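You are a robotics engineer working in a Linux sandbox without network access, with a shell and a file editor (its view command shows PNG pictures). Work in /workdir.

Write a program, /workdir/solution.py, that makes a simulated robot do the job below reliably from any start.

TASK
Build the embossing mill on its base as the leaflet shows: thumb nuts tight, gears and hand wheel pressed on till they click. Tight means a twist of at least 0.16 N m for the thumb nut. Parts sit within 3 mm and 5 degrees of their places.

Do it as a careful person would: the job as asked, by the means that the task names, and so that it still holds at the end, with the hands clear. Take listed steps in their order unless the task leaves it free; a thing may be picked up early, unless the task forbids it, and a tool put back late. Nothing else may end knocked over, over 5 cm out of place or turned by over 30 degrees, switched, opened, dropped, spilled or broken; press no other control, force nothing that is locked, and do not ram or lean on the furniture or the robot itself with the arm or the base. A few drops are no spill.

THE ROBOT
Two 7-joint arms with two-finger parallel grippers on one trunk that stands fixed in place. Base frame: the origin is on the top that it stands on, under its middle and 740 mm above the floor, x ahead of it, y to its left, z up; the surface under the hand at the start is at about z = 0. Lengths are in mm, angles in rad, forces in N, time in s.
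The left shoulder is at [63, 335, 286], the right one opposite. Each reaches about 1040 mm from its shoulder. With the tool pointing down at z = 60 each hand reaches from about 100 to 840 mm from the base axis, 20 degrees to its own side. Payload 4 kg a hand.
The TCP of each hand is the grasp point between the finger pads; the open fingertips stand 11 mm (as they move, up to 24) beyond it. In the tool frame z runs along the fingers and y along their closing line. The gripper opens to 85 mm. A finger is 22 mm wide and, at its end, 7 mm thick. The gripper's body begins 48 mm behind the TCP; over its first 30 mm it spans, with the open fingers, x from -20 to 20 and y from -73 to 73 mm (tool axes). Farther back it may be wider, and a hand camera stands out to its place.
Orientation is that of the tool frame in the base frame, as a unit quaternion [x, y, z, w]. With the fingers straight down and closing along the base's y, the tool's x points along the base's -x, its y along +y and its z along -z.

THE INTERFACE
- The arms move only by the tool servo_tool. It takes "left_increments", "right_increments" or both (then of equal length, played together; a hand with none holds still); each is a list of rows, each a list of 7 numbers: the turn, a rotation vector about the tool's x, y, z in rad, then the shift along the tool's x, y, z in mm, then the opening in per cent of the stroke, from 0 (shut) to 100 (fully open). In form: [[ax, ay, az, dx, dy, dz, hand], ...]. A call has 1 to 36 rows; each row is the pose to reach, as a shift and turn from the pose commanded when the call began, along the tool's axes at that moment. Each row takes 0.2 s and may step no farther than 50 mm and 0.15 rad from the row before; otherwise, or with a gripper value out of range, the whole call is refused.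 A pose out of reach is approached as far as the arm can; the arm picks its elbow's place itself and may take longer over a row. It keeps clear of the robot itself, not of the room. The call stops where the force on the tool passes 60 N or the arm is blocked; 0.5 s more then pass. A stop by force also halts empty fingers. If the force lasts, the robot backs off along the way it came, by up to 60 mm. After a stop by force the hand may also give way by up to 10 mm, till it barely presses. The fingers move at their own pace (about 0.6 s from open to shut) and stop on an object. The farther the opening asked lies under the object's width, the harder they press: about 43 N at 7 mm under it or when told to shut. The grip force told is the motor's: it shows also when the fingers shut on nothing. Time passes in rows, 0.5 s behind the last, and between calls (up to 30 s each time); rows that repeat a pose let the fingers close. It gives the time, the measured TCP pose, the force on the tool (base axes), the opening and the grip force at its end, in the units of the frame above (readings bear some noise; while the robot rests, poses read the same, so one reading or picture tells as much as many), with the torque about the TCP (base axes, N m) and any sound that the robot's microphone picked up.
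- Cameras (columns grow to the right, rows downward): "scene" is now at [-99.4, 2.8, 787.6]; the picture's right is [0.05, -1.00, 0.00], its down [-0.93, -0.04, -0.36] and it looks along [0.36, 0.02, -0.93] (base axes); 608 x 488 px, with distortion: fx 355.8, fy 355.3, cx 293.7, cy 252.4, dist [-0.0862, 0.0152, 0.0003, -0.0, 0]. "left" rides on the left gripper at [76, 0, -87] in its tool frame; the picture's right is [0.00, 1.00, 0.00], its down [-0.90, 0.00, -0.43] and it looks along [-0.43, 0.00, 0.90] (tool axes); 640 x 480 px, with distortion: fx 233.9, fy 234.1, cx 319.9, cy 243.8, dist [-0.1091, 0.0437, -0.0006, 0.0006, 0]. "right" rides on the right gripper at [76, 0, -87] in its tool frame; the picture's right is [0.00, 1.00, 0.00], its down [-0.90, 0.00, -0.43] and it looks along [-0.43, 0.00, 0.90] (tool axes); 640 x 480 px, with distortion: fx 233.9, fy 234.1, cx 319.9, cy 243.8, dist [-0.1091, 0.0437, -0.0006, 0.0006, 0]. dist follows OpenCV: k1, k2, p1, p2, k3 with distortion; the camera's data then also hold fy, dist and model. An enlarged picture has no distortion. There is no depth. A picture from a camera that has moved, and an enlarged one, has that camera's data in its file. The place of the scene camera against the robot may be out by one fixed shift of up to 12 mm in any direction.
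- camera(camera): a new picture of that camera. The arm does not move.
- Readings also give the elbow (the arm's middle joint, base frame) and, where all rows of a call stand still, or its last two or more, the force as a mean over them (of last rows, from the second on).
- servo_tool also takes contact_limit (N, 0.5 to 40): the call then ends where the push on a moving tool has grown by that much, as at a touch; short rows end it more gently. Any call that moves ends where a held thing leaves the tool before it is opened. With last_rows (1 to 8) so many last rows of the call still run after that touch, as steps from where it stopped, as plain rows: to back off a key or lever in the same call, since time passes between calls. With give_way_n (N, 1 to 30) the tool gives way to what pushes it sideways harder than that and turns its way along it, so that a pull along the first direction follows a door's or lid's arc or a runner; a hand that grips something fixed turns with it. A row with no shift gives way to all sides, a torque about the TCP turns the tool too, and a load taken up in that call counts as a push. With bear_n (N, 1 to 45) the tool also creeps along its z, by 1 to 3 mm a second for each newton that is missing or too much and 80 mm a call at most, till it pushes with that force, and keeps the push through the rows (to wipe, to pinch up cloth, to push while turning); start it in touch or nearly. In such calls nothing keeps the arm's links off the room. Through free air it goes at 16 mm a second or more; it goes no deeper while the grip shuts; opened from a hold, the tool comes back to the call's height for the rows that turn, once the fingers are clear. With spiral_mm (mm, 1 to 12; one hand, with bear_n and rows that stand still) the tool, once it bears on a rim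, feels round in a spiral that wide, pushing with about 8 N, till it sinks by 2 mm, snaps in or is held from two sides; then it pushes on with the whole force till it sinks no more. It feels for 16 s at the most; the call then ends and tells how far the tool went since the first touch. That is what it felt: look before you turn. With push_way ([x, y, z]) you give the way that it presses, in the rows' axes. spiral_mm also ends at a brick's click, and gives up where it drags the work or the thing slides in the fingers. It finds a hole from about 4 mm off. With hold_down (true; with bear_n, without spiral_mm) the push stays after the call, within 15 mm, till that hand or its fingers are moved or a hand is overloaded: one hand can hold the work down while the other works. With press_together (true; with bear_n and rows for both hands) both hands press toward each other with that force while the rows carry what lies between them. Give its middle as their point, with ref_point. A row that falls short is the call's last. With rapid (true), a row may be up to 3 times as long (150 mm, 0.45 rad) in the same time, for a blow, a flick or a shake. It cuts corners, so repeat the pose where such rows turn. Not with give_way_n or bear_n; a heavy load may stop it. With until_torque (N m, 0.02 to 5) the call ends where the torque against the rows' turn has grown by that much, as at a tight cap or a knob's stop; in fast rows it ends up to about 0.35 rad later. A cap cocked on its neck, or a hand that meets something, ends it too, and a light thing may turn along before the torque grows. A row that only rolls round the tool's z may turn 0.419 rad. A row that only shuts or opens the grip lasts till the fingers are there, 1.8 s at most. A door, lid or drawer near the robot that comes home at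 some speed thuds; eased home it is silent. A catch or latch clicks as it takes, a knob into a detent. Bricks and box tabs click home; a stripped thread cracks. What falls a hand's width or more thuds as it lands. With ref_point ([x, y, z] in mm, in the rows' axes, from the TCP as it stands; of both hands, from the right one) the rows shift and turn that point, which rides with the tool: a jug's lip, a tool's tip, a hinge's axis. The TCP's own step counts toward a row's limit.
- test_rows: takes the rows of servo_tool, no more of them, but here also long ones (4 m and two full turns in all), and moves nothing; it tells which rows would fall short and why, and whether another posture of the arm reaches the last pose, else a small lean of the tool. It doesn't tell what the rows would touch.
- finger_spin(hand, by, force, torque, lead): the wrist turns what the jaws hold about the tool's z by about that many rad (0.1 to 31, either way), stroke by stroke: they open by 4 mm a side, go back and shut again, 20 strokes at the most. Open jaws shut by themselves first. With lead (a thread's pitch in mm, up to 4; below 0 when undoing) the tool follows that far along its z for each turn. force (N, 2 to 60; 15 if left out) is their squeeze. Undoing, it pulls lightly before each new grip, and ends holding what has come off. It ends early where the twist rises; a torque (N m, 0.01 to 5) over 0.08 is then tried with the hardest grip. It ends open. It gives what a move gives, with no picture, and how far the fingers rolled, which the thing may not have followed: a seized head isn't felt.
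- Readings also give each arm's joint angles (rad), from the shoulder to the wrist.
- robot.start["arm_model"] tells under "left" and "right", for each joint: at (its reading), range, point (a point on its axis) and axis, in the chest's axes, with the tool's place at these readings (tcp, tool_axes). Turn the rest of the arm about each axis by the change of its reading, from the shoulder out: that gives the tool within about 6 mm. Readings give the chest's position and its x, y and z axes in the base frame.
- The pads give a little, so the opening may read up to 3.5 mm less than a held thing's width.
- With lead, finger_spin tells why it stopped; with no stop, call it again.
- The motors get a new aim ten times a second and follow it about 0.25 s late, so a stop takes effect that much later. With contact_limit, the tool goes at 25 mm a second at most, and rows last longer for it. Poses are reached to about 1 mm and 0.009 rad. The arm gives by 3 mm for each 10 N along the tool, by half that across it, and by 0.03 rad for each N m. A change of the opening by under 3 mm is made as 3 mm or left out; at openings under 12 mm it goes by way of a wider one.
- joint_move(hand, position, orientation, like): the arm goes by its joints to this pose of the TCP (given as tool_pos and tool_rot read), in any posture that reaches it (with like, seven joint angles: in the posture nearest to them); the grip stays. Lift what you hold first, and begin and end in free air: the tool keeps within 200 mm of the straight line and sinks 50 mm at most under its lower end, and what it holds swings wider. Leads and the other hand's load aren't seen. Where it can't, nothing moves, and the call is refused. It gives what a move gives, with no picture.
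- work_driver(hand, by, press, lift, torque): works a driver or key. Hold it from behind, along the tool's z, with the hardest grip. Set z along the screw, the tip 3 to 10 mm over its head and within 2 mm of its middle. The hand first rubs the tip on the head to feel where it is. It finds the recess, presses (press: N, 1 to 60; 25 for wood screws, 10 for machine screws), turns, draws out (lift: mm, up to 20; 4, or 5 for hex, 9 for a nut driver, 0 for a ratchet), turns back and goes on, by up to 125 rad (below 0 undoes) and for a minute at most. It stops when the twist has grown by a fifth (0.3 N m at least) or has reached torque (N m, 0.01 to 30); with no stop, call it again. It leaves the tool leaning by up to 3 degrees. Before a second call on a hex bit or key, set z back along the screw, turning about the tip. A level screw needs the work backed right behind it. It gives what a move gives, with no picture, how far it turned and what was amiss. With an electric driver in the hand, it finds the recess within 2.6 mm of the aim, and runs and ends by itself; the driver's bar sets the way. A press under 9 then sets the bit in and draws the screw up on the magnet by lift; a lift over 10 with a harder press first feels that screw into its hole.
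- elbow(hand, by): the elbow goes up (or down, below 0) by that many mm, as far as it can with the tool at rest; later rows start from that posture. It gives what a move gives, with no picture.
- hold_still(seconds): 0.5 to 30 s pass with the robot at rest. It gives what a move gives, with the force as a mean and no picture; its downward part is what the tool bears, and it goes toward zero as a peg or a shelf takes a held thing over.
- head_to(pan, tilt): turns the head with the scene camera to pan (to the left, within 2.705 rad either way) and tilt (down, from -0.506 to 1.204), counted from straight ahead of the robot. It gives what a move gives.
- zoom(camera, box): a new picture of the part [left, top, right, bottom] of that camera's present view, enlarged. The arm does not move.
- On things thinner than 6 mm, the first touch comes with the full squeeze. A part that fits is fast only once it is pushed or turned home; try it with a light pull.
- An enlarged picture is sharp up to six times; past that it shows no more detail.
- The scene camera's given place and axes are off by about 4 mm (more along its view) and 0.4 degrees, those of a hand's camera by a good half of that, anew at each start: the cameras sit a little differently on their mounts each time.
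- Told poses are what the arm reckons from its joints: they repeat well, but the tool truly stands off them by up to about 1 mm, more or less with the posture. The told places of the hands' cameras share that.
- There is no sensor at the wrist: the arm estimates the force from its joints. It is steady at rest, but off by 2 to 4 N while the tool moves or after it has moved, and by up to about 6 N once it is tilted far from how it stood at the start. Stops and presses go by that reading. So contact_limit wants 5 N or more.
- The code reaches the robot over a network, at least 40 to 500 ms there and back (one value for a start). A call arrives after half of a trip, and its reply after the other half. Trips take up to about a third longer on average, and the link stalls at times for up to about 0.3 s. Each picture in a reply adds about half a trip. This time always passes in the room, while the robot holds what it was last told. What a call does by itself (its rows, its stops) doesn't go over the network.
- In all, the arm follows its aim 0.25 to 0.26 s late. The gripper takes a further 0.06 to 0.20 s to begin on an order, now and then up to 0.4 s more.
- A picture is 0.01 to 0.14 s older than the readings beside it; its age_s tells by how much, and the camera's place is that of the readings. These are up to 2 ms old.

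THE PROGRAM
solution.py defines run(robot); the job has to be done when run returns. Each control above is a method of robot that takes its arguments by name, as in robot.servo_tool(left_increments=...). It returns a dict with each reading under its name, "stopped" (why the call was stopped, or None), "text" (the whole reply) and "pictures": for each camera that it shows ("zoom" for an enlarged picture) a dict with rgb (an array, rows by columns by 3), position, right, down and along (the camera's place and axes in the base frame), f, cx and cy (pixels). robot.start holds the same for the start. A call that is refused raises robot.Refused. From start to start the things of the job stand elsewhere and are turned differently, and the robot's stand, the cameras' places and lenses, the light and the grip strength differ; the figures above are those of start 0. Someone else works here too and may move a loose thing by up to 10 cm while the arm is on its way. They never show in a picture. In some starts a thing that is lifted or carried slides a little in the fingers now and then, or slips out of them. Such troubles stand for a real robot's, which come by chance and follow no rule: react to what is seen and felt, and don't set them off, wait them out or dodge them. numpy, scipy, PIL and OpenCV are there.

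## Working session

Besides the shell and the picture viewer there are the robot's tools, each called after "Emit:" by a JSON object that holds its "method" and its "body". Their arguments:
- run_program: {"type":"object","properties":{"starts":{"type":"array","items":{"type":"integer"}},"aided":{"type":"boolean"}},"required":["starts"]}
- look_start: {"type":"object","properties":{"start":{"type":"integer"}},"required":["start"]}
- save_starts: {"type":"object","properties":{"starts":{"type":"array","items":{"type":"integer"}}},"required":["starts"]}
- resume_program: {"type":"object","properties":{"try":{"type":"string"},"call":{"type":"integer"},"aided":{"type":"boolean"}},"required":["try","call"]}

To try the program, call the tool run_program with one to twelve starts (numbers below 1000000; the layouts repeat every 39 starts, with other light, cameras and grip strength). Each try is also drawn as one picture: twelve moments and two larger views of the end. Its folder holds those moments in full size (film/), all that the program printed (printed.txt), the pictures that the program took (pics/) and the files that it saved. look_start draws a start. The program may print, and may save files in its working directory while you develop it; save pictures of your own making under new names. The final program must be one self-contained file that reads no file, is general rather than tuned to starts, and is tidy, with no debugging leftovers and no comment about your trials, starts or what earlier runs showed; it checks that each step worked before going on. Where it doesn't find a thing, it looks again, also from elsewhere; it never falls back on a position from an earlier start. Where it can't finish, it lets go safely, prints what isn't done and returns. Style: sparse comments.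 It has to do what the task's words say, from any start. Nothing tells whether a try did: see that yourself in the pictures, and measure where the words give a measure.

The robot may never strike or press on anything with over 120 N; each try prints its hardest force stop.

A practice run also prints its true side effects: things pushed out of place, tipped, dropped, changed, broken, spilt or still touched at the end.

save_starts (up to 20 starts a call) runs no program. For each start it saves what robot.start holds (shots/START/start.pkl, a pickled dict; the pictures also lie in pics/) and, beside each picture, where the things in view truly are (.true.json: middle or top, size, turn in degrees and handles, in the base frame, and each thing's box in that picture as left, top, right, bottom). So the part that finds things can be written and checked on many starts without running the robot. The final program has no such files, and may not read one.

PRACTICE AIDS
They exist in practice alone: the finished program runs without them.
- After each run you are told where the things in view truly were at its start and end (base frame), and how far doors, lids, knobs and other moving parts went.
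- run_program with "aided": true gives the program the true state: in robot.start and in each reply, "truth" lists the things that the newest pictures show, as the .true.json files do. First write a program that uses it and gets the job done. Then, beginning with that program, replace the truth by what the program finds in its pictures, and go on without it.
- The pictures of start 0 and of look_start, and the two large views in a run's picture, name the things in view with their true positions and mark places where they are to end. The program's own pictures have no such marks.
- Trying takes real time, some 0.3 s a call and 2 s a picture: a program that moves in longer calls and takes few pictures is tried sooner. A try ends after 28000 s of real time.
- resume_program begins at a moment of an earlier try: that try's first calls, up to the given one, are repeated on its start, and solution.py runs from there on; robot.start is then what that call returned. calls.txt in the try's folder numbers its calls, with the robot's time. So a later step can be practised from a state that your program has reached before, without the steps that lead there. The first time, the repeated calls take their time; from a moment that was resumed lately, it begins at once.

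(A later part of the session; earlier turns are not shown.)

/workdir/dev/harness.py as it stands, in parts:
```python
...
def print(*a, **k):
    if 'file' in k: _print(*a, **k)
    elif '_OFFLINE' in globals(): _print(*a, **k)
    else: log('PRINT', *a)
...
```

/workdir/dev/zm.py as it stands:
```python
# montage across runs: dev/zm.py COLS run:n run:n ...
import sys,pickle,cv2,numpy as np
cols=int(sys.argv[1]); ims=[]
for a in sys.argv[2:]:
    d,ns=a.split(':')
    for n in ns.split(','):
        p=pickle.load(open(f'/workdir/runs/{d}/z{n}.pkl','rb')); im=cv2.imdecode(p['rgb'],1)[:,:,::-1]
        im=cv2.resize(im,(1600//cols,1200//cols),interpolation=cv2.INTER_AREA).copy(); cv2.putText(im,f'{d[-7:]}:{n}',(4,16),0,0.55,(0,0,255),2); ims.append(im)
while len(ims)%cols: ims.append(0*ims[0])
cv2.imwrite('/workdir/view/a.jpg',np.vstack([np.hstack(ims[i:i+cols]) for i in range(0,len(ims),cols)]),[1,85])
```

```bash
cd /workdir && dev/l 034_start68 45 240 330 | grep -v "^[0-9]* sv" | cut -c1-330 | tail -64
```

```text
113 update 17 [('feed table', 399.4, -375.3, 26.7, 0, 'r0t0', 1.62)]
113 choose ('feed table', 'right', 2.13, 'grasp', ([ 0. , -0.01, 55.65, -127.23, 127.23, 0.12]), 'tilt', 0, 'open', (70.0), 'rel', 0.0, ([-50., 0., 14.])) (1.0s)
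117 sight_load 0.7 moved [ 0.45 -0.7 0.24] [ 0.12 -0.81 0.02] at [ 0.5 -0.7 28.38]
119 sight_load 0.76 moved [-1.34 2.18 0.08] [-0.12 0.79 -0.24] at [-0.84 1.48 28.46]
120 sight_seat (([-0.14, -1.71, 0.15, -0.08, 0.11, -0.09]), 'part', ([ 2.45, 0.9 , 38.17, 1.14, -0.11, 0.38])) (2.0s)
122 advance (True, (0.4, 4.5, 4, 8), 'part', ([-0.4 , -0.2 , -0.03, -0.16, 0.22, 0.22])) (3.3s)
122 advance (True, (0.4, 4.5, 45, 15), 'part', ([-0.4 , -0.2 , -0.03, -0.16, 0.22, 0.22])) (0.0s)
125 offset ('feed table', 0.71, ([-0.59, -1. , -0.98, 0. , 0.17, 0.23])) (1.5s)
125 RESULT True
125 CKPT p2 call 125
125 ===== 3 side cheek
125 choose ('side cheek', 'right', 2.36, 'grasp', ([ 0.01, 0. , 53.58, 180. , 0. , -0.02]), 'tilt', 0, 'open', (36.0), 'rel', 0.0, ([ 0., -70., 14.])) (2.3s)
128 update 16 [('side cheek', 183.9, 39.8, 20.1, 63, 'r0t0', 1.82)]
128 choose ('side cheek', 'right', 1.11, 'grasp', ([ -0.02, 0. , 53.59, 180. , 0. , 0.04]), 'tilt', 0, 'open', (36.0), 'rel', 0.0, ([ 0., -70., 14.])) (2.6s)
132 sight_load 0.85 moved [-0.39 1.54 0.99] [-0.04 -0.89 -0.02] at [-0.39 1.54 34.57]
133 PRINT the side cheek left the fingers; trying again
138 update 16 [('side cheek', 140.2, -116.7, 22.6, 86, 'r0t1', 1.76), ('thumb nut', 302.3, -51.0, 8.9, 0, 'r0t0', 1.6)]
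145 trace side cheek 4 [(140.5, -118.2, 20.4, 'r0t0', 1.73)] (10s)
145 choose ('side cheek', 'left', 4.52, 'grasp', ([ 0.04, 0. , 53.59, -180. , 0. , 0.11]), 'tilt', 0, 'open', (36.0), 'rel', 0.0, ([ 0., -70., 14.])) (2.8s)
149 update 16 [('side cheek', 539.2, 405.6, 19.9, 3, 'r0t0', 1.83)]
149 choose ('side cheek', 'left', 2.69, 'grasp', ([ 0.04, 0. , 53.59, 180. , -0. , -0.1 ]), 'tilt', 0, 'open', (36.0), 'rel', 0.0, ([ 0., -70., 14.])) (2.9s)
153 sight_load 0.86 moved [ 0.78 -0.46 -0.58] [-0.18 -0.11 0.04] at [ 0.78 -0.46 33.01]
155 sight_load 0.87 moved [-0.19 -0.28 0.06] [-0.19 -0.08 -0.02] at [ 0.59 -0.74 33.07]
156 sight_seat (([ 0.32, -0.31, 0.67, -0.2 , -0.16, 0.04]), 'part', ([ -0.16, -0.31, 146.14, 0.19, 0.41, -0.2 ])) (1.7s)
159 pressed 79.9 moment [-0.11 -0.22 -0.01]
159 advance (True, (110.0, 112.5, 4, 8), 'part', ([-1.2 , 0.3 , 33.74, -0.04, 0.75, -0.08])) (31.9s)
160 advance (True, (0.4, 10.5, 45, 15), 'part', ([-0.99, 0.62, 0.14, 0.07, 0.64, 0.03])) (5.9s)
163 offset ('side cheek', 0.88, ([-0.62, 0.25, -1.13, -0.19, -0.26, -0.2 ])) (1.4s)
163 RESULT True
163 CKPT p3 call 163
163 ===== 4 side cheek
163 choose ('side cheek', 'left', 4.15, 'grasp', ([ 0.08, -0. , 53.61, -180. , -0. , 0.22]), 'tilt', 0, 'open', (36.0), 'rel', 0.0, ([ 0., 70., 14.])) (1.1s)
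166 update 15 [('side cheek', 141.2, -115.6, 19.3, 86, 'r0t1', 1.84), ('blue gear', 165.3, -199.0, 6.3, 11, 'r0t0', 1.71)]
166 choose ('side cheek', 'left', 2.78, 'grasp', ([ -0.06, 0. , 53.6 , -0. , 179.9 , 0. ]), 'tilt', 1, 'open', (36.0), 'rel', 0.0, ([ 0., 70., 14.])) (0.5s)
170 sight_load 0.8 moved [ 0.12 -0.31 -0.85] [-0.15 -1. -0.09] at [ 0.12 -0.31 32.75]
171 PRINT the side cheek left the fingers; trying again
176 update 15 [('blue gear', 165.5, -199.5, 6.0, 11, 'r0t0', 1.74), ('thumb nut', 303.4, -48.9, 8.9, 0, 'r0t0', 1.61), ('side cheek', 436.4, -87.4, 9.8, 25, 'r2t90', 1.34), ('thumb nut', 440.3, -32.8, 9.0, 0, 'r0t0', 1.04), ('white bearing', 434.2, 85.6, 20.0, 91, 'r0t0', 0.91), ('top bridge', 419.8, -162.7, 15.9, 116, 'r0t0', 0
183 trace side cheek 4 [(436.3, -87.6, 10.2, 'r2t91', 1.58)] (20s)
183 choose ('side cheek', 'left', 5.32, 'grasp', ([ 4.19, -23.34, 20. , -89.74, -8. , 8. ]), 'tilt', 10, 'open', (56.0), 'rel', 0.0, 'RELOCATE') (2.5s)
186 update 15 [('thumb nut', 508.2, -32.8, 8.9, 0, 'r0t0', 1.67), ('side cheek', 435.6, -87.5, 10.3, -155, 'r2t90', 1.52), ('top bridge', 422.3, -162.8, 15.8, 115, 'r0t0', 1.29), ('thumb nut', 443.7, -31.1, 8.9, 0, 'r0t0', 1.28)]
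186 choose ('side cheek', 'left', 4.01, 'grasp', ([ -4.18, 23.34, 20. , -10.84, 121.97, -121.97]), 'tilt', 10, 'open', (56.0), 'rel', 0.0, 'RELOCATE') (2.2s)
190 sight_load 0.82 moved [-0.46 -0.28 0.19] [-0.1 0.04 -0.13] at [-0.46 -0.28 23.9 ]
193 sight_load 0.88 moved [ 0.73 -0.33 1.18] [ 0.02 0.22 -0.01] at [ 0.26 -0.61 25.09]
197 choose ('side cheek', 'right', 8.6, 'grasp', ([ -8.72, 0. , 53.91, -160.84, -0. , -80.8 ]), 'tilt', 37, 'open', (36.0), 'rel', 6.6, ([ 0., 70., 14.])) (1.8s)
202 update 15 [('side cheek', 398.6, -376.3, 41.5, 100, 'r1t90', 1.73)]
202 choose ('side cheek', 'right', 6.71, 'grasp', ([ -7.59, -0. , 53.3 , -161.13, -0. , -80.24]), 'tilt', 37, 'open', (36.0), 'rel', 7.0, ([ 0., 70., 14.])) (1.9s)
206 sight_load 0.84 moved [ 0.4 1.68 -1.1 ] [ 0.14 0.16 -0.11] at [-21.6 1.68 25.02]
210 sight_load 0.89 moved [-0.35 -0.62 0.82] [ 0.12 0.06 -0.09] at [-21.95 1.07 25.84]
211 sight_seat (([-0.55, -0.58, -0.22, 0.01, -0.01, -0.08]), 'part', ([ 0.28, 0.97, 147.88, 0.15, 0.12, 0.37])) (1.9s)
214 pressed 16.2 moment [-0.01 -0.03 -0.03]
216 pressed 84.6 moment [ 0.11 0.2 -0.05]
216 advance (True, (110.0, 112.5, 4, 8), 'part', ([-1.94, -1.7 , 28.78, 2.42, 2.01, 0.72])) (61.2s)
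217 advance (True, ((7.380551806830443), 10.5, 45, 15), 'part', ([-1.95, -1.5 , 7.59, 2.42, 1.91, 0.72])) (6.5s)
220 offset ('side cheek', 0.83, ([-0.92, -1.9 , -0.93, 0.64, -0.49, -0.22])) (1.2s)
220 RESULT True
220 CKPT p4 call 220
220 ===== 5 plain roller
220 PRINT SEARCH
228 update 14 [('pressure pad', 466.6, 523.7, 4.0, 49, 'r0t0', 1.75), ('thumb nut', 304.3, -48.0, 9.0, 0, 'r0t0', 1.67), ('blue gear', 166.3, -198.0, 6.0, 10, 'r0t0', 1.65), ('thumb nut', 509.8, -31.8, 9.0, 0, 'r0t0', 1.64), ('thumb nut', 282.5, -340.2, 9.0, 0, 'r0t0', 1.62), ('hand wheel', 526.8, -329.4, 20.1, -83, 'r0t0', 1.61
231 update 14 [('thumb nut', 508.8, -33.1, 8.9, 0, 'r0t0', 1.63), ('black bearing', 400.4, 271.8, 8.6, 172, 'r0t0', 1.57), ('thumb nut', 303.4, -48.9, 8.9, 0, 'r0t0', 1.56), ('patterned roller', 510.3, 105.9, 20.8, 0, 'r0t0', 1.4), ('thumb nut', 444.9, -31.9, 9.0, 0, 'r0t0', 1.39), ('plain roller', 437.0, 104.8, 15.8, 0, 'r0t0',
238 trace plain roller 4 [(438.1, 96.5, 20.3, 'r0t137', 1.25)] (21s)
238 choose None (0.0s)
238 PRINT SHOVE [438.06 96.48 20.33]
238 Traceback (most recent call last):
```

View /workdir/runs/034_start68/film.png

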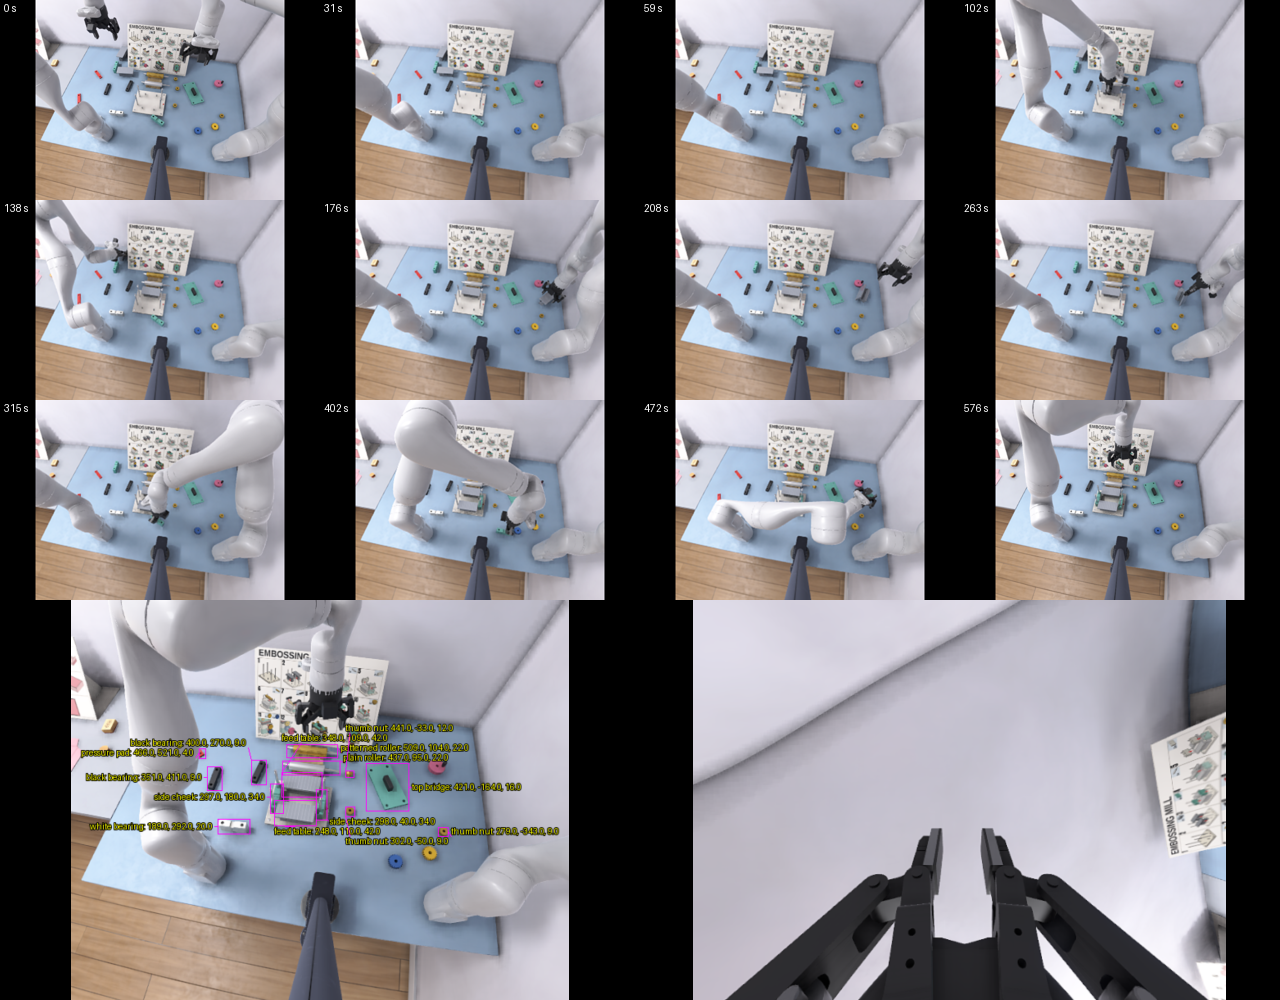

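```bash
cd /workdir && grep -n "thumb nut" runs/034_start69/log.txt | grep "update\|trace\|choose\|PRINT" | python3 -c "
import sys,re
for l in sys.stdin:
    l=l.split(':',1)[1]; n=l[1:l.index(' ')]
    if ' update ' in l: print(n,'upd',re.findall(r\"\('thumb nut', ([^)]*)\)\",l))
    else: print(n,re.sub(r'\s+',' ',l[l.index(']')+2:])[:170])
" | sed -n '1,200p' | cut -c1-230 | tail -75
```

```text
31 upd ["304.5, -504.7, 9.0, 0, 'r0t0', 1.72", "254.3, -314.6, 8.9, 0, 'r0t0', 1.65"]
279 choose ('thumb nut', 'right', 3.29, 'grasp', array([ -0. , 0. , 28.54, 127.28, 127.28, -0. ]), 'tilt', 0, 'open', 41.6, 'rel', 0.0, array([ 30., 70., 128.])) (2.4s) 
282 upd ["193.0, -460.2, 8.6, 0, 'r0t0', 1.74", "302.6, -506.0, 8.6, 0, 'r0t0', 1.67"]
282 choose ('thumb nut', 'right', 2.13, 'grasp', array([ 0. , 0. , 28.92, 127.27, 127.27, -0.01]), 'tilt', 0, 'open', 41.6, 'rel', 0.0, array([ 30., 70., 128.])) (4.4s) 
300 choose ('thumb nut', 'right', 3.52, 'grasp', array([ 2.61, -9.74, 30.37, -120.95, 92.81, 40.46]), 'tilt', 37, 'open', 41.6, 'rel', 0.0, array([-30., 70., 128.])) (3.9s) 
303 upd ["253.4, -315.7, 8.7, 0, 'r0t0', 1.62"]
303 choose ('thumb nut', 'right', 2.33, 'grasp', array([ 1.68, -6.29, 30.62, -120.95, 92.81, 40.45]), 'tilt', 37, 'open', 41.6, 'rel', 0.0, array([-30., 70., 128.])) (2.6s) 
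330 choose ('thumb nut', 'right', 4.27, 'grasp', array([ 6.07, -3.51, 31.23, -166.48, 44.61, 29.4 ]), 'tilt', 20, 'open', 41.6, 'rel', 0.0, array([ 30., -70., 128.])) (1.1s) 
332 upd ["193.7, -460.1, 8.7, 0, 'r0t0', 1.67"]
332 choose ('thumb nut', 'right', 2.9, 'grasp', array([ 6.06, -3.5 , 31.2 , -166.49, 44.61, 29.38]), 'tilt', 20, 'open', 41.6, 'rel', 0.0, array([ 30., -70., 128.])) (1.1s) 
376 trace thumb nut 4 [(271.1, -384.2, 12.6, 'r1t90', 0.82)] (3s) 
376 choose ('thumb nut', 'right', 7.19, 'grasp', array([ 5.91, 22.07, 15. , 80.17, 61.52, -80.18]), 'tilt', 15, 'open', 41.6, 'rel', 0.0, array([-30., -70., 128.])) (0.6s) 
391 trace thumb nut 4 [] (3s) 
407 trace thumb nut 4 [(271.4, -385.7, 12.9, 'r1t90', 0.8)] (3s) 
407 choose ('thumb nut', 'right', 4.81, 'grasp', array([ 0. , 17.32, 18.09, 76.57, 76.57, -64.27]), 'tilt', 10, 'open', 41.6, 'rel', 0.0, array([-30., -70., 128.])) (0.7s) 
422 trace thumb nut 4 [] (2s) 
439 trace thumb nut 4 [(271.5, -385.8, 12.8, 'r1t90', 0.79)] (3s) 
439 choose ('thumb nut', 'right', 4.84, 'grasp', array([ 0. , 17.32, 18.09, 76.57, 76.57, -64.27]), 'tilt', 10, 'open', 41.6, 'rel', 0.0, array([-30., -70., 128.])) (0.8s) 
454 trace thumb nut 4 [] (2s) 
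471 trace thumb nut 4 [(271.4, -385.8, 12.8, 'r1t90', 0.79)] (3s) 
471 choose ('thumb nut', 'right', 4.84, 'grasp', array([ -0. , 17.32, 18.09, 76.57, 76.57, -64.27]), 'tilt', 10, 'open', 41.6, 'rel', 0.0, array([-30., -70., 128.])) (0.8s) 
477 PRINT the fingers did not close on the thumb nut; trying again 
489 trace thumb nut 4 [] (2s) 
506 trace thumb nut 4 [(264.4, -378.0, 15.8, 'r1t91', 0.78)] (3s) 
506 choose ('thumb nut', 'left', 7.7, 'grasp', array([ -5.04, 18.83, 14.76, 57.66, 75.14, -58.39]), 'tilt', 15, 'open', 41.6, 'rel', 0.0, array([-30., -70., 128.])) (0.7s) 
521 trace thumb nut 4 [] (3s) 
538 trace thumb nut 4 [(265.0, -375.0, 17.4, 'r1t91', 0.79)] (3s) 
538 choose ('thumb nut', 'left', 6.07, 'grasp', array([ -5.45, 20.35, 18.31, 87.5 , -67.14, 74.94]), 'tilt', 18, 'open', 41.6, 'rel', 0.0, array([-30., -70., 128.])) (0.9s) 
553 trace thumb nut 4 [] (4s) 
570 trace thumb nut 4 [(266.1, -377.4, 15.7, 'r1t92', 0.78)] (3s) 
570 choose ('thumb nut', 'left', 6.08, 'grasp', array([ -5.45, 20.33, 18.13, 87.12, -66.85, 75.23]), 'tilt', 18, 'open', 41.6, 'rel', 0.0, array([-30., -70., 128.])) (0.8s) 
585 trace thumb nut 4 [] (4s) 
603 trace thumb nut 4 [(267.7, -380.9, 12.9, 'r1t90', 0.81)] (6s) 
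603 choose ('thumb nut', 'left', 6.03, 'grasp', array([ -5.06, 18.89, 15. , 58.1 , 75.72, -58.11]), 'tilt', 15, 'open', 41.6, 'rel', 0.0, array([-30., -70., 128.])) (0.9s) 
608 PRINT the fingers did not close on the thumb nut; trying again 
```

View /workdir/runs/034_start69/film.png

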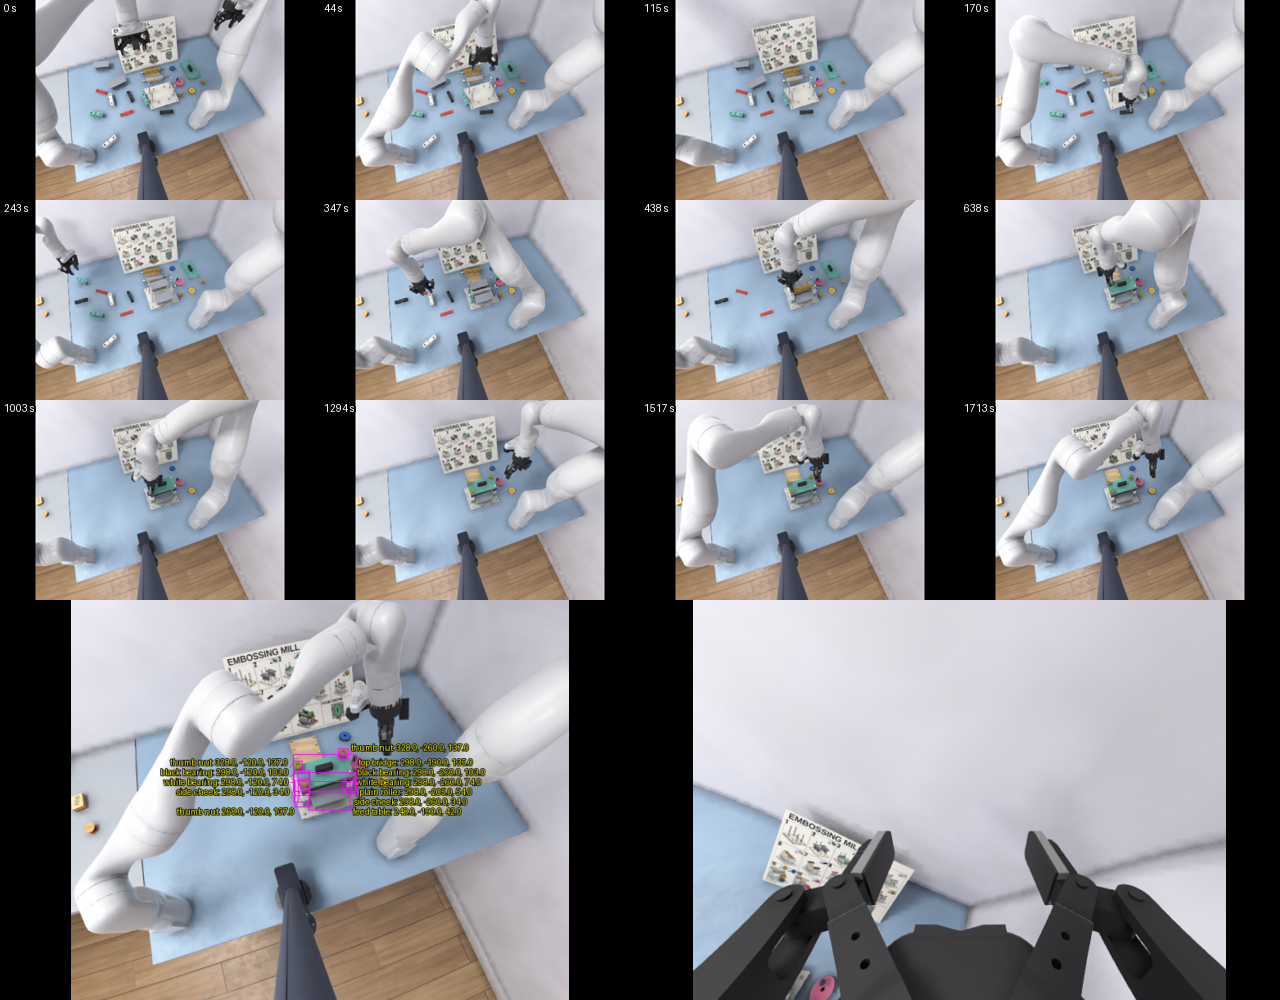

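```bash
cd /workdir && dev/l 034_start69 358 408 420 | grep -v "^[0-9]* sv" | cut -c1-420; grep "zoom" runs/034_start69/log.txt | awk '{print $1,$5}' | tr -d '[' | awk '$1>=358 && $1<=392' | tr '\n' ' '; grep -o "'yellow gear', [^)]*)" runs/034_start69/log.txt | head; python3 - <<'E'
import json,glob
for f in sorted(glob.glob('/workdir/shots/30/pics/*true.json')):
    print(f,[(t.get('name'),t.get('middle')) for t in (json.load(open(f)) if isinstance(json.load(open(f)),list) else json.load(open(f)).get('things',[])) if 'nut' in str(t.get('name')) or 'gear' in str(t.get('name'))])
E
```

```text
358 offset ('thumb nut', 0.87, ([ 0.01, -1.57, -0.05, 0.7 , -0.46, -0. ])) (1.1s)
358 RESULT True
358 CKPT p16 call 358
358 ===== 17 thumb nut
358 PRINT SEARCH
365 update 3 [('hand wheel', 352.7, -341.8, 20.0, -7, 'r0t0', 1.8), ('blue gear', 487.9, -345.2, 6.0, 10, 'r0t0', 1.72), ('yellow gear', 264.9, -396.5, 6.0, 12, 'r0t0', 1.61)]
369 update 3 [('yellow gear', 265.5, -396.9, 6.0, 13, 'r0t0', 1.39)]
376 trace thumb nut 4 [(271.1, -384.2, 12.6, 'r1t90', 0.82)] (3s)
376 choose ('thumb nut', 'right', 7.19, 'grasp', ([ 5.91, 22.07, 15. , 80.17, 61.52, -80.18]), 'tilt', 15, 'open', 41.6, 'rel', 0.0, ([-30., -70., 128.])) (0.6s)
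380 update 3 [('hand wheel', 351.5, -343.7, 20.6, 39, 'r0t0', 1.65), ('yellow gear', 263.6, -398.0, 6.5, 12, 'r0t0', 1.62)]
381 update 3 [('hand wheel', 351.6, -343.7, 20.6, 39, 'r0t0', 1.63), ('yellow gear', 263.6, -398.0, 6.1, 12, 'r0t0', 1.58)]
384 update 3 [('hand wheel', 351.3, -343.3, 20.3, 38, 'r0t0', 1.59), ('yellow gear', 263.1, -397.6, 6.1, 12, 'r0t0', 1.53), ('blue gear', 481.7, -347.1, 6.0, 11, 'r0t0', 0.93)]
391 trace thumb nut 4 [] (3s)
391 PRINT SEARCH
398 update 3 [('hand wheel', 352.7, -341.8, 20.0, -7, 'r0t0', 1.81), ('blue gear', 487.7, -345.2, 6.0, 10, 'r0t0', 1.72), ('yellow gear', 264.9, -396.4, 6.0, 12, 'r0t0', 1.61)]
400 update 3 [('yellow gear', 262.7, -398.1, 6.1, 11, 'r0t0', 1.38)]
407 trace thumb nut 4 [(271.4, -385.7, 12.9, 'r1t90', 0.8)] (3s)
407 choose ('thumb nut', 'right', 4.81, 'grasp', ([ 0. , 17.32, 18.09, 76.57, 76.57, -64.27]), 'tilt', 10, 'open', 41.6, 'rel', 0.0, ([-30., -70., 128.])) (0.7s)
358 right 360 scene 361 scene 362 scene 363 scene 364 scene 365 scene 369 left 370 left 372 left 374 left 376 left 380 right 381 right 384 right 385 right 387 right 389 right 391 right 'yellow gear', 264.9, -396.4, 6.0, 12, 'r0t0', 1.61)
'yellow gear', 263.4, -397.8, 6.5, 12, 'r0t0', 1.61)
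'yellow gear', 264.0, -398.3, 6.4, 12, 'r0t0', 1.5)
'yellow gear', 264.2, -398.2, 6.6, 12, 'r0t0', 1.6)
'yellow gear', 264.9, -396.5, 6.0, 12, 'r0t0', 1.61)
'yellow gear', 265.5, -396.9, 6.0, 13, 'r0t0', 1.39)
'yellow gear', 263.6, -398.0, 6.5, 12, 'r0t0', 1.62)
'yellow gear', 263.6, -398.0, 6.1, 12, 'r0t0', 1.58)
'yellow gear', 263.1, -397.6, 6.1, 12, 'r0t0', 1.53)
'yellow gear', 264.9, -396.4, 6.0, 12, 'r0t0', 1.61)
/workdir/shots/30/pics/000_left.true.json [('thumb nut', None), ('thumb nut', None), ('thumb nut', None)]
/workdir/shots/30/pics/000_right.true.json [('thumb nut', None), ('thumb nut', None), ('thumb nut', None)]
/workdir/shots/30/pics/000_scene.true.json [('thumb nut', None), ('thumb nut', None), ('thumb nut', None)]
```

```bash
cd /workdir && python3 dev/zm.py 3 034_start69:361,362,369,370,372,384; cat src/40_detect.py
```

```text
# ---------------------------------------------------------------- finding things

# Ranges of lightness, redness and blueness, as logarithms of the ratio to the bench top's own colour.
COLOURS = {
    'bench': ((-0.9, 0.3), (-0.05, 0.05), (-0.04, 0.05)),
    'white': ((0.15, 1.2), (0.07, 0.22), (-0.24, -0.09)),
    'grey': ((-0.25, 0.42), (0.09, 0.22), (-0.16, -0.04)),
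    'steel': ((-0.35, 1.3), (0.09, 0.24), (-0.2, -0.04)),
    'wood': ((-0.3, 0.5), (0.22, 0.3), (-0.4, -0.28)),
    'black': ((-2.5, -0.2), (0.09, 0.25), (-0.18, -0.02)),
    'green': ((-0.9, 0.5), (-0.55, -0.15), (-0.3, -0.08)),
    'red': ((-1.8, 0.0), (0.75, 1.8), (-0.35, -0.03)),
    'brass': ((-0.9, 0.4), (0.22, 0.5), (-1.3, -0.5)),
    'yellow': ((-0.3, 0.7), (0.2, 0.55), (-1.9, -0.6)),
    'blue': ((-1.2, 0.0), (-0.7, -0.15), (0.22, 0.8)),
    'pink': ((-0.9, 0.3), (0.5, 1.1), (0.03, 0.4)),
}


def shades(rgb):
    log = np.log(rgb + 8)
    return np.stack([log[..., 1], log[..., 0] - log[..., 1], log[..., 2] - log[..., 1]], -1)


def paint(mask, view, corners, value):
    if (carry(inv(view.pose), corners)[:, 2] > 5).any():
        pixels = np.clip(view.project(corners), -2e4, 2e4)
        cv2.fillConvexPoly(mask, cv2.convexHull(np.round(pixels * 4).astype(np.int32)), value, shift=2)


class Colours:
    """Tells for each pixel of a view how well it goes with each colour."""

    def __init__(self, view, over_bench):
        self.view, self.over_bench, self.masks = view, over_bench, {}
        shade = shades(view.image)
        some = shade[self.free(0) > 0][::7] if self.free(0).sum() > 500 else shade[::5, ::5].reshape(-1, 3)
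        blueness = some[:, 2] - some[:, 1]
        shade -= np.median(some[blueness >= min(np.median(blueness), np.percentile(blueness, 85) - 0.05)], 0)
        miss = {}
        for name, ranges in COLOURS.items():
            lo, hi = np.array(ranges, np.float32).T
            off = np.maximum(np.maximum(lo - shade, shade - hi), 0) / np.float32([0.12, 0.035, 0.035])
            miss[name] = norm(off, axis=-1)
        for name in ('white', 'grey', 'steel'):
            # Where the picture is clipped, the pale colours look alike.
            miss[name] *= np.clip((250 - view.image.min(-1)) / 12, 0, 1)
        least = np.min(list(miss.values()), 0)
        self.fits = {name: np.exp(-(m - least) ** 2) for name, m in miss.items()}
        self.fits['plate'], self.fits['white'] = self.fits['white'], self.fits['white'] * self.paler(shade)

    def paler(self, shade):
        """How clearly each pixel is paler than the bench round it, which glare can bleach too."""
        pale = np.clip(128 + 150 * (shade @ np.float32([1, 1, -1])) * self.free(0), 0, 255)
        zoom = 0.15 * norm(self.view.ground(self.view.size / 2, 0) - self.view.eye) / self.view.f
        small = cv2.resize(np.uint8(pale), tuple(np.clip(self.view.size * zoom, 4, 300).astype(int)), interpolation=cv2.INTER_AREA)
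        around = cv2.resize(cv2.medianBlur(small, 15), tuple(self.view.size))
        return np.where(self.free(0) > 0, np.clip((pale - around) / 12, 0, 1), 1)

    def free(self, height):
        """The pixels through which a thing of this height on the bench could be seen."""
        level = int(np.ceil(height / 20)) * 20
        if level not in self.masks:
            pixels = np.stack(np.meshgrid(*[spaced(4, n - 5, 5) for n in self.view.size]), -1)
            points = self.view.ground(pixels.reshape(-1, 2), level)
            seen = self.over_bench(points)
            seen[seen] = self.view.shows(points[seen])
            self.masks[level] = cv2.resize(np.float32(seen.reshape(pixels.shape[:2])), tuple(self.view.size), interpolation=cv2.INTER_NEAREST)
        return self.masks[level]

    def layers(self, kind, free):
        return cv2.merge([self.fits[kind.colour], free, free * (1 - self.fits[kind.trim])])

    def stencil(self, shape, pose, zoom, corner, size):
        """Weights over the painted faces, the bare ends and the band round the outline, in a window of the shrunken view."""
        window = self.view.window(zoom, corner)
        faces, whole = np.zeros((2, size, size), np.uint8)
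        for solid in sorted(shape.solids, key=lambda s: carry(pose, s.mid)[2]):
            corners = carry(pose, solid.corners())
            paint(whole, window, corners, 1)
            paint(faces, window, corners, int(solid.painted))
            if solid.painted:
                on_side = solid.axis is not None and abs(pose[2, solid.axis]) < 0.7
                paint(faces, window, corners[(corners[:, 2] > corners[:, 2].max() - 3) | on_side], 4)
        band = cv2.dilate(whole, np.ones((7, 7), np.uint8)) - whole
        return [np.float32(m / max(m.sum(), 1)) for m in (faces, whole * (faces == 0), band)]

    def matches(self, kind, rest, near, reach):
        """Poses in which the part, lying in this rest, would explain the patches of its colour; the best first."""
        view, shape = self.view, kind.shape
        middle, free = carry(rest, shape.mid), self.free(kind.height(rest))
        span = 2 * pi if kind.rest_of(rest) else kind.span
        zoom = min(1.0, norm(near - view.eye) / view.f / np.clip(shape.radius / 30, 1.0, 2.5))
        layers = cv2.resize(self.layers(kind, free), None, fx=zoom, fy=zoom, interpolation=cv2.INTER_AREA)
        rows, columns = np.nonzero(cv2.blur(layers[..., 0] * layers[..., 1], (5, 5)) > 0.8)
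        spots = view.ground((np.c_[columns, rows] + 0.5) / zoom - 0.5, middle[2])
        spots = spots[norm(spots[:, :2] - near[:2], axis=1) < reach]
        cell, yaws, found = max(50.0, shape.radius), spaced(0, span, max(0.1, 8 / shape.radius)), []
        while len(spots):
            spot = spots[norm(spots - spots[0], axis=1) < cell].mean(0)
            spots = spots[1:][norm(spots[1:] - spot, axis=1) > cell]
            scale = zoom * view.f / ((spot - view.eye) @ view.pose[:3, 2])
            half, play = int(1.3 * shape.radius * scale) + 6, int(cell * scale)
            corner = np.round((view.project(spot) + 0.5) * zoom - 0.5).astype(int) - half
            hit, seen, wrong = cv2.split(cv2.warpAffine(layers, np.c_[np.eye(2), play - corner], (2 * (half + play) + 1,) * 2))
            hit = hit * seen + (0.2 + 0.5 * hit) * (1 - seen)
            scores = []
            for yaw in yaws:
                faces, ends, band = self.stencil(shape, shift(spot * (1, 1, 0)) @ turn(Z * yaw) @ rest, zoom, corner, 2 * half + 1)
                score = cv2.matchTemplate(hit, faces - band, cv2.TM_CCORR)
                scores.append(score - 0.3 * cv2.matchTemplate(wrong, ends, cv2.TM_CCORR) if ends.any() else score)
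            best, which = np.max(scores, 0), np.argmax(scores, 0)
            while best.max() > 0.25:
                row, column = np.unravel_index(best.argmax(), best.shape)
                place = view.ground(view.project(spot) + (np.array([column, row]) - play) / zoom, middle[2])
                found.append((best[row, column], place, yaws[which[row, column]]))
                cv2.circle(best, (int(column), int(row)), int(max(20, 0.6 * shape.radius) * scale), 0, -1)
        distinct = []
        for score, place, yaw in sorted(found, key=lambda f: -f[0]):
            if all(norm(place - other) > max(20, 0.6 * shape.radius) for _, other, _ in distinct):
                distinct.append((score, place, yaw))
        return [(score, shift(place * (1, 1, 0)) @ turn(Z * yaw) @ rest) for score, place, yaw in distinct]

    def score(self, kind, pose):
        """How well the colour fills the outline and stops at it, and the share of the part that is in sight."""
        view, shape = self.view, kind.shape
        spot, free = carry(pose, shape.mid), self.free(kind.height(pose))
        zoom = min(1.0, norm(spot - view.eye) / view.f / 1.2)
        half = int(1.3 * shape.radius * zoom * view.f / max((spot - view.eye) @ view.pose[:3, 2], 60)) + 6
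        corner = np.round((view.project(spot) + 0.5) * zoom - 0.5).astype(int) - half
        faces, ends, band = self.stencil(shape, pose, zoom, corner, 2 * half + 1)
        M = np.c_[zoom * np.eye(2), (zoom - 1) / 2 - corner]
        hit, seen, wrong = cv2.split(cv2.warpAffine(self.layers(kind, free), M, faces.shape))
        share = (seen * faces).sum()
        inside, outside = (hit * seen * faces).sum() / max(share, 0.01), (hit * (0.6 + 0.4 * seen) * band).sum()
        return inside - outside - 0.3 * (wrong * ends).sum(), share
```

View /workdir/view/a.jpg

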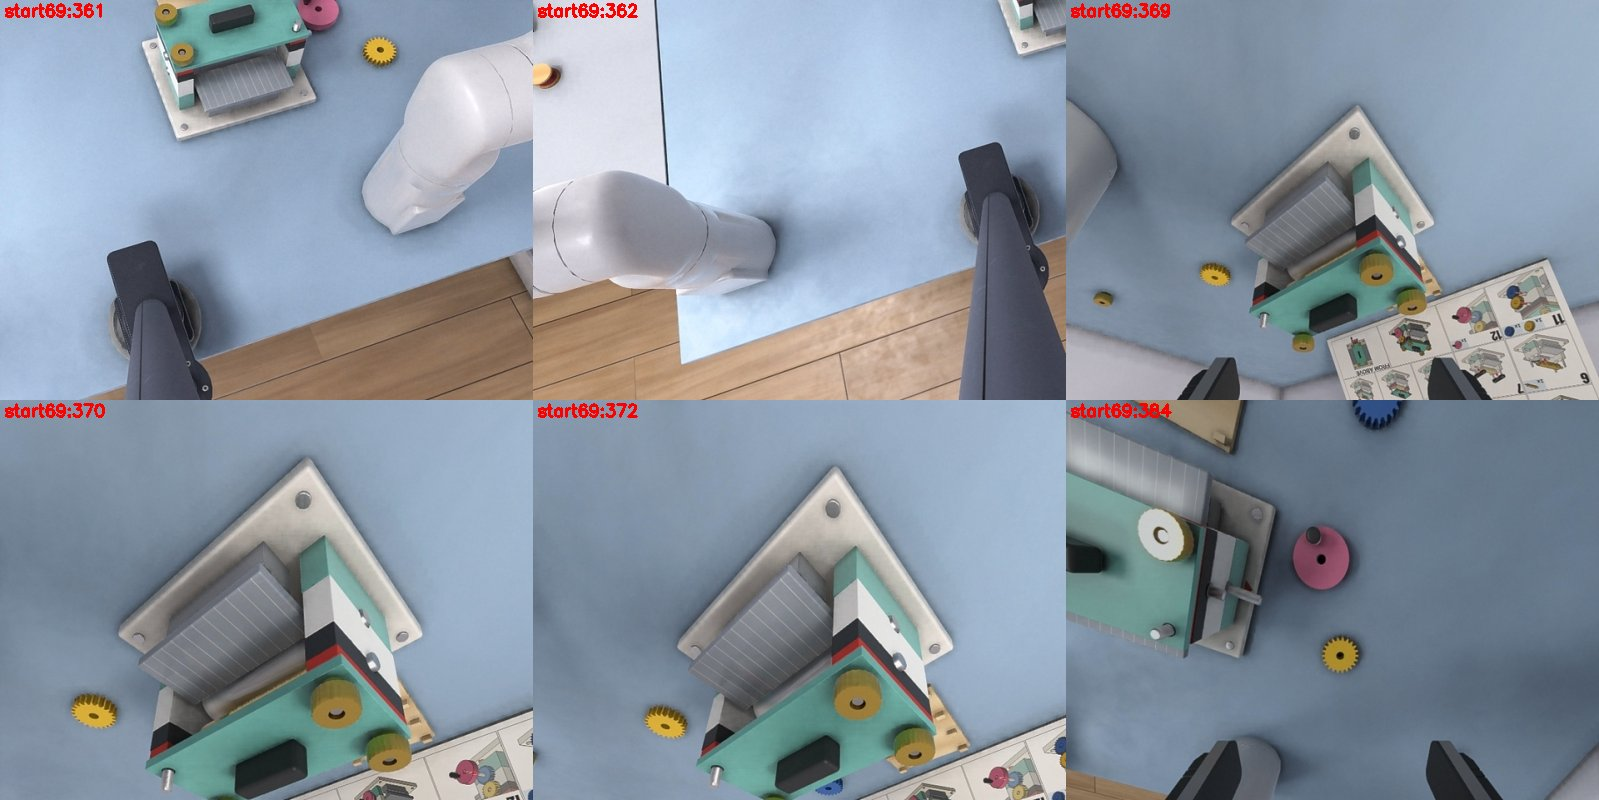

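```bash
cd /workdir && dev/l 034_start71 215 311 230 | grep -v "^[0-9]* sv" | cut -c1-230 | head -40; echo ....; dev/l 034_start71 549 580 200 | cut -c1-200; python3 dev/zm.py 3 034_start71:229,245,553,557,606 034_start63:391
```

```text
215 offset ('patterned roller', 0.63, ([-0.77, 0.26, -0.43, -0.85, -0. , -0.15])) (1.5s)
215 RESULT True
215 CKPT p8 call 215
215 ===== 9 black bearing
215 choose ('black bearing', 'right', 5.87, 'grasp', ([ 6.59, 0. , 29.08, -179.31, 0. , 15.69]), 'tilt', 10, 'open', (36.0), 'rel', 11.9, ([ 0., -70., 94.])) (3.1s)
219 update 12 [('black bearing', 169.4, 341.9, 8.4, 22, 'r0t0', 1.69), ('black bearing', 174.2, 260.3, 8.2, -3, 'r0t0', 1.63)]
219 choose ('black bearing', 'right', 3.65, 'grasp', ([ 6.6 , 0. , 29.09, -179.31, 0. , 15.72]), 'tilt', 10, 'open', (36.0), 'rel', 11.9, ([ 0., -70., 94.])) (0.6s)
223 sight_load 0.89 moved [-0.57 -0.32 -0.4 ] [ 0.03 -0.64 -0.06] at [-3.57 -0.32 20.53]
224 PRINT the black bearing left the fingers; trying again
229 update 12 [('pressure pad', 302.0, 315.1, 3.7, 4, 'r0t0', 1.77), ('pressure pad', 56.7, 101.2, 3.9, 160, 'r0t0', 1.73), ('black bearing', 169.6, 341.3, 8.8, 22, 'r0t0', 1.67), ('yellow gear', 110.4, 23.3, 6.1, 12, 'r0t0', 1.58
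236 trace black bearing 4 [(169.4, 341.1, 9.5, 'r0t0', 1.65), (178.1, 272.1, 9.8, 'r2t90', 1.43)] (21s)
236 choose ('black bearing', 'left', 6.48, 'grasp', ([-10.93, 0. , 28.51, 0. , 127.01, 0. ]), 'tilt', 53, 'open', (36.0), 'rel', 12.0, ([ 0., 70., 94.])) (1.1s)
239 update 12 [('black bearing', 166.1, 341.1, 8.4, 22, 'r0t0', 1.56), ('black bearing', 175.7, 271.2, 9.3, -10, 'r2t90', 1.54)]
239 choose ('black bearing', 'left', 4.95, 'grasp', ([ 8.87, 0. , 31.2 , 174.27, 0. , -45.05]), 'tilt', 29, 'open', (36.0), 'rel', 11.0, ([ 0., 70., 94.])) (0.7s)
241 update 12 [('black bearing', 167.1, 341.2, 8.2, 22, 'r0t0', 1.58), ('black bearing', 176.6, 271.7, 9.4, -10, 'r2t90', 1.57)]
241 choose ('black bearing', 'left', 4.77, 'grasp', ([ 8.87, 0. , 31.2 , 174.28, 0. , -45.03]), 'tilt', 29, 'open', (36.0), 'rel', 11.0, ([ 0., 70., 94.])) (0.7s)
245 sight_load 0.85 moved [-1.27 -0.91 1.75] [ 0.02 -0.72 0.1 ] at [ 1.73 -0.91 25.46]
245 PRINT the left arm has no free way; trying again
250 update 12 [('pressure pad', 300.2, 315.2, 3.6, 4, 'r0t0', 1.71), ('black bearing', 166.4, 342.3, 8.7, -158, 'r0t0', 1.54), ('black bearing', 176.9, 272.3, 9.8, 171, 'r2t90', 1.45)]
257 trace black bearing 4 [(166.4, 342.1, 8.0, 'r0t0', 1.5), (176.7, 271.9, 9.5, 'r2t90', 1.49)] (14s)
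257 choose ('black bearing', 'left', 5.67, 'grasp', ([ 14.81, -0. , 28.6 , -170.66, 0. , 57.24]), 'tilt', 37, 'open', (36.0), 'rel', 12.0, ([ 0., -70., 94.])) (0.7s)
260 update 12 [('black bearing', 166.5, 342.0, 8.5, 22, 'r0t0', 1.55), ('black bearing', 176.3, 271.3, 9.3, 170, 'r2t90', 1.55)]
260 choose ('black bearing', 'left', 4.79, 'grasp', ([ 8.91, 0. , 31.2 , -174.24, 0. , 45.18]), 'tilt', 29, 'open', (36.0), 'rel', 11.0, ([ 0., -70., 94.])) (0.6s)
264 sight_load 0.86 moved [-1.6 -0.59 0.75] [ 0.01 -0.83 0.05] at [ 1.4 -0.59 24.48]
264 PRINT the left arm has no free way; trying again
269 update 12 [('pressure pad', 300.5, 315.5, 3.6, 4, 'r0t0', 1.72), ('black bearing', 166.5, 343.0, 8.8, 22, 'r0t0', 1.54), ('black bearing', 177.4, 272.6, 9.8, 171, 'r2t90', 1.43)]
276 trace black bearing 4 [(166.3, 342.9, 8.0, 'r0t0', 1.5), (176.9, 272.0, 9.4, 'r2t90', 1.46)] (14s)
276 choose ('black bearing', 'left', 5.75, 'grasp', ([-14.75, 0. , 28.53, 0. , 142.93, -0. ]), 'tilt', 37, 'open', (36.0), 'rel', 12.0, ([ 0., -70., 94.])) (0.8s)
279 update 12 [('black bearing', 176.1, 271.3, 9.3, 170, 'r2t90', 1.58), ('black bearing', 166.1, 342.8, 8.4, -158, 'r0t0', 1.55)]
279 choose ('black bearing', 'left', 4.86, 'grasp', ([ -8.9 , -0. , 31.2 , -0. , 150.95, 0. ]), 'tilt', 29, 'open', (36.0), 'rel', 11.0, ([ 0., -70., 94.])) (0.8s)
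283 sight_load 0.86 moved [-1.27 -0.63 0.87] [ 0.18 -0.87 0.31] at [ 1.73 -0.63 24.59]
283 PRINT the left arm has no free way; trying again
288 update 12 [('pressure pad', 300.5, 315.8, 3.6, 4, 'r0t0', 1.72), ('black bearing', 166.0, 344.4, 8.8, 22, 'r0t0', 1.57), ('black bearing', 177.3, 273.0, 9.8, -9, 'r2t90', 1.46)]
295 trace black bearing 4 [(165.8, 343.9, 8.3, 'r0t0', 1.53), (177.0, 272.0, 10.5, 'r2t93', 1.46)] (17s)
295 choose ('black bearing', 'left', 6.18, 'grasp', ([ 8.89, 0. , 31.2 , -174.25, 0. , 45.12]), 'tilt', 29, 'open', (36.0), 'rel', 11.0, ([ 0., 70., 94.])) (1.2s)
298 update 12 [('black bearing', 165.7, 343.9, 8.3, 22, 'r0t0', 1.57), ('black bearing', 176.8, 271.8, 10.5, 171, 'r2t93', 1.37)]
298 choose ('black bearing', 'left', 4.96, 'grasp', ([ 8.88, 0. , 31.2 , 174.26, -0. , -45.08]), 'tilt', 29, 'open', (36.0), 'rel', 11.0, ([ 0., 70., 94.])) (0.7s)
302 sight_load 0.87 moved [-1.07 -0.46 1.45] [ 0.16 -0.6 0.26] at [ 1.93 -0.46 25.17]
304 sight_load 0.89 moved [ 0.42 1.32 -0.67] [-0.04 0.05 -0.09] at [ 2.34 0.86 24.5 ]
305 sight_seat (([ 0.63, -0.06, 0.93, 0.08, -0.12, 0. ]), 'part', ([-2.21, 0.93, 66.32, 0.03, 0.07, -0.25])) (2.8s)
....
549 offset ('thumb nut', 0.85, ([ 0.48, -0.4 , -0.6 , -0.16, 0.7 , 0. ])) (1.0s)
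549 RESULT True
549 CKPT p17 call 549
549 ===== 18 yellow gear
549 choose ('yellow gear', 'right', 5.23, 'grasp', ([ 3.48, -0. , 25.66, -0. , -169.98, -0. ]), 'tilt', 10, 'open', 56.4, 'rel', 0.0, ([ 0., -83., 94.])) (3.8s)
550 sv left 22 {} [522.2, 329.1, 795.7] gap 38.4 F [-1.3, -2.5, -0.6]  
551 sv right 1 {'cl': 40} [524.1, -329.2, 793.8] gap 56.4 F [2.5, 0.1, 0.0]  
552 sv right 34 {} [112.5, 25.9, 111.8] gap 56.4 F [1.0, -0.5, -0.2]  
553 update 3 [('yellow gear', 110.7, 23.8, 6.2, 12, 'r0t0', 1.31)]
553 choose ('yellow gear', 'right', 3.4, 'grasp', ([ 3.47, -0. , 25.65, 0. , -169.99, 0. ]), 'tilt', 10, 'open', 56.4, 'rel', 0.0, ([ 0., -83., 94.])) (1.4s)
554 sv right 2 {} [114.6, 24.1, 41.2] gap 56.4 F [1.6, -1.6, 1.8]  
555 sv right 1 {'cl': 9} [114.4, 25.0, 26.0] gap 56.4 F [0.0, 0.0, 1.7]  
556 sv right 1 {'cl': 40} [114.4, 25.1, 26.2] gap 39.1 F [0.1, 0.2, 2.2]  
557 sight_load 0.11 moved [0. 0. 0.] [-0. -0. -0.] at [ 0.12 0. 19.98]
557 PRINT the yellow gear is not where the fingers expected it; trying again
558 sv right 1 {'cl': 40} [114.4, 25.0, 26.2] gap 57.1 F [0.1, 0.0, 1.7]  
559 sv right 2 {'cl': 20} [114.3, 25.0, 96.0] gap 57.1 F [1.4, -1.4, 1.0]  
560 sv right 1 {'cl': 40} [114.3, 25.0, 96.0] gap 85.2 F [1.4, -1.3, 0.8]  
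561 sv right 16 {} [110.8, 27.8, 239.7] gap 85.2 F [0.7, -1.1, -0.6]  
562 update 3 [('blue gear', 79.9, -116.3, 6.0, 12, 'r0t0', 1.62), ('yellow gear', 109.4, 25.8, 6.0, 16, 'r0t0', 1.36)]
564 sv right 3 {} [155.5, 27.6, 238.9] gap 85.2 F [0.4, -1.4, 0.5]  
566 sv right 4 {} [88.3, 67.1, 239.7] gap 85.2 F [0.6, -1.1, -0.6]  
568 sv right 4 {} [88.3, -11.2, 239.4] gap 85.2 F [1.5, -0.3, 0.3]  
569 trace yellow gear 4 [(110.0, 24.2, 6.4, 'r0t0', 1.64)] (5s)
569 choose ('yellow gear', 'right', 5.61, 'grasp', ([ 5.65, -3.26, 25.66, -44.07, -164.48, -3.86]), 'tilt', 10, 'open', 56.4, 'rel', 0.0, ([ 0., -83., 94.])) (2.8s)
570 sv right 1 {'cl': 40} [88.3, -11.0, 239.3] gap 57.1 F [1.6, -0.4, 0.3]  
571 sv right 12 {} [116.8, 21.0, 111.2] gap 57.1 F [0.7, -0.2, 0.7]  
572 update 3 [('yellow gear', 110.5, 24.1, 6.4, 12, 'r0t0', 1.67)]
572 choose ('yellow gear', 'right', 4.17, 'grasp', ([ 5.65, -3.26, 25.66, -44.07, -164.46, -3.87]), 'tilt', 10, 'open', 56.4, 'rel', 0.0, ([ 0., -83., 94.])) (1.4s)
573 sv right 2 {} [116.3, 23.0, 41.9] gap 57.1 F [0.9, -0.6, 0.5]  
574 sv right 1 {'cl': 9} [117.4, 21.8, 26.6] gap 57.1 F [0.8, 1.0, 0.0]  
575 sv right 1 {'cl': 40} [117.2, 21.9, 27.0] gap 39.1 F [0.7, 1.1, 0.4]  
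576 sight_load 0.96 moved [1.03 0.67 0.18] [0.02 0.23 0.21] at [ 4.13 0.61 20.69]
577 sv right 36 {} [274.6, -112.9, 192.8] gap 39.1 F [-0.9, -1.0, 0.1]  
578 sv right 3 {} [300.1, -127.5, 166.9] gap 39.1 F [-0.1, -2.5, -0.2]  
579 sv right 4 {} [299.1, -127.1, 101.7] gap 39.1 F [-0.8, -0.5, 0.6]  
580 sight_load 0.9 moved [ 0.84 -1.84 0.07] [-0.02 0.01 0.14] at [ 4.97 -1.24 20.76]
```

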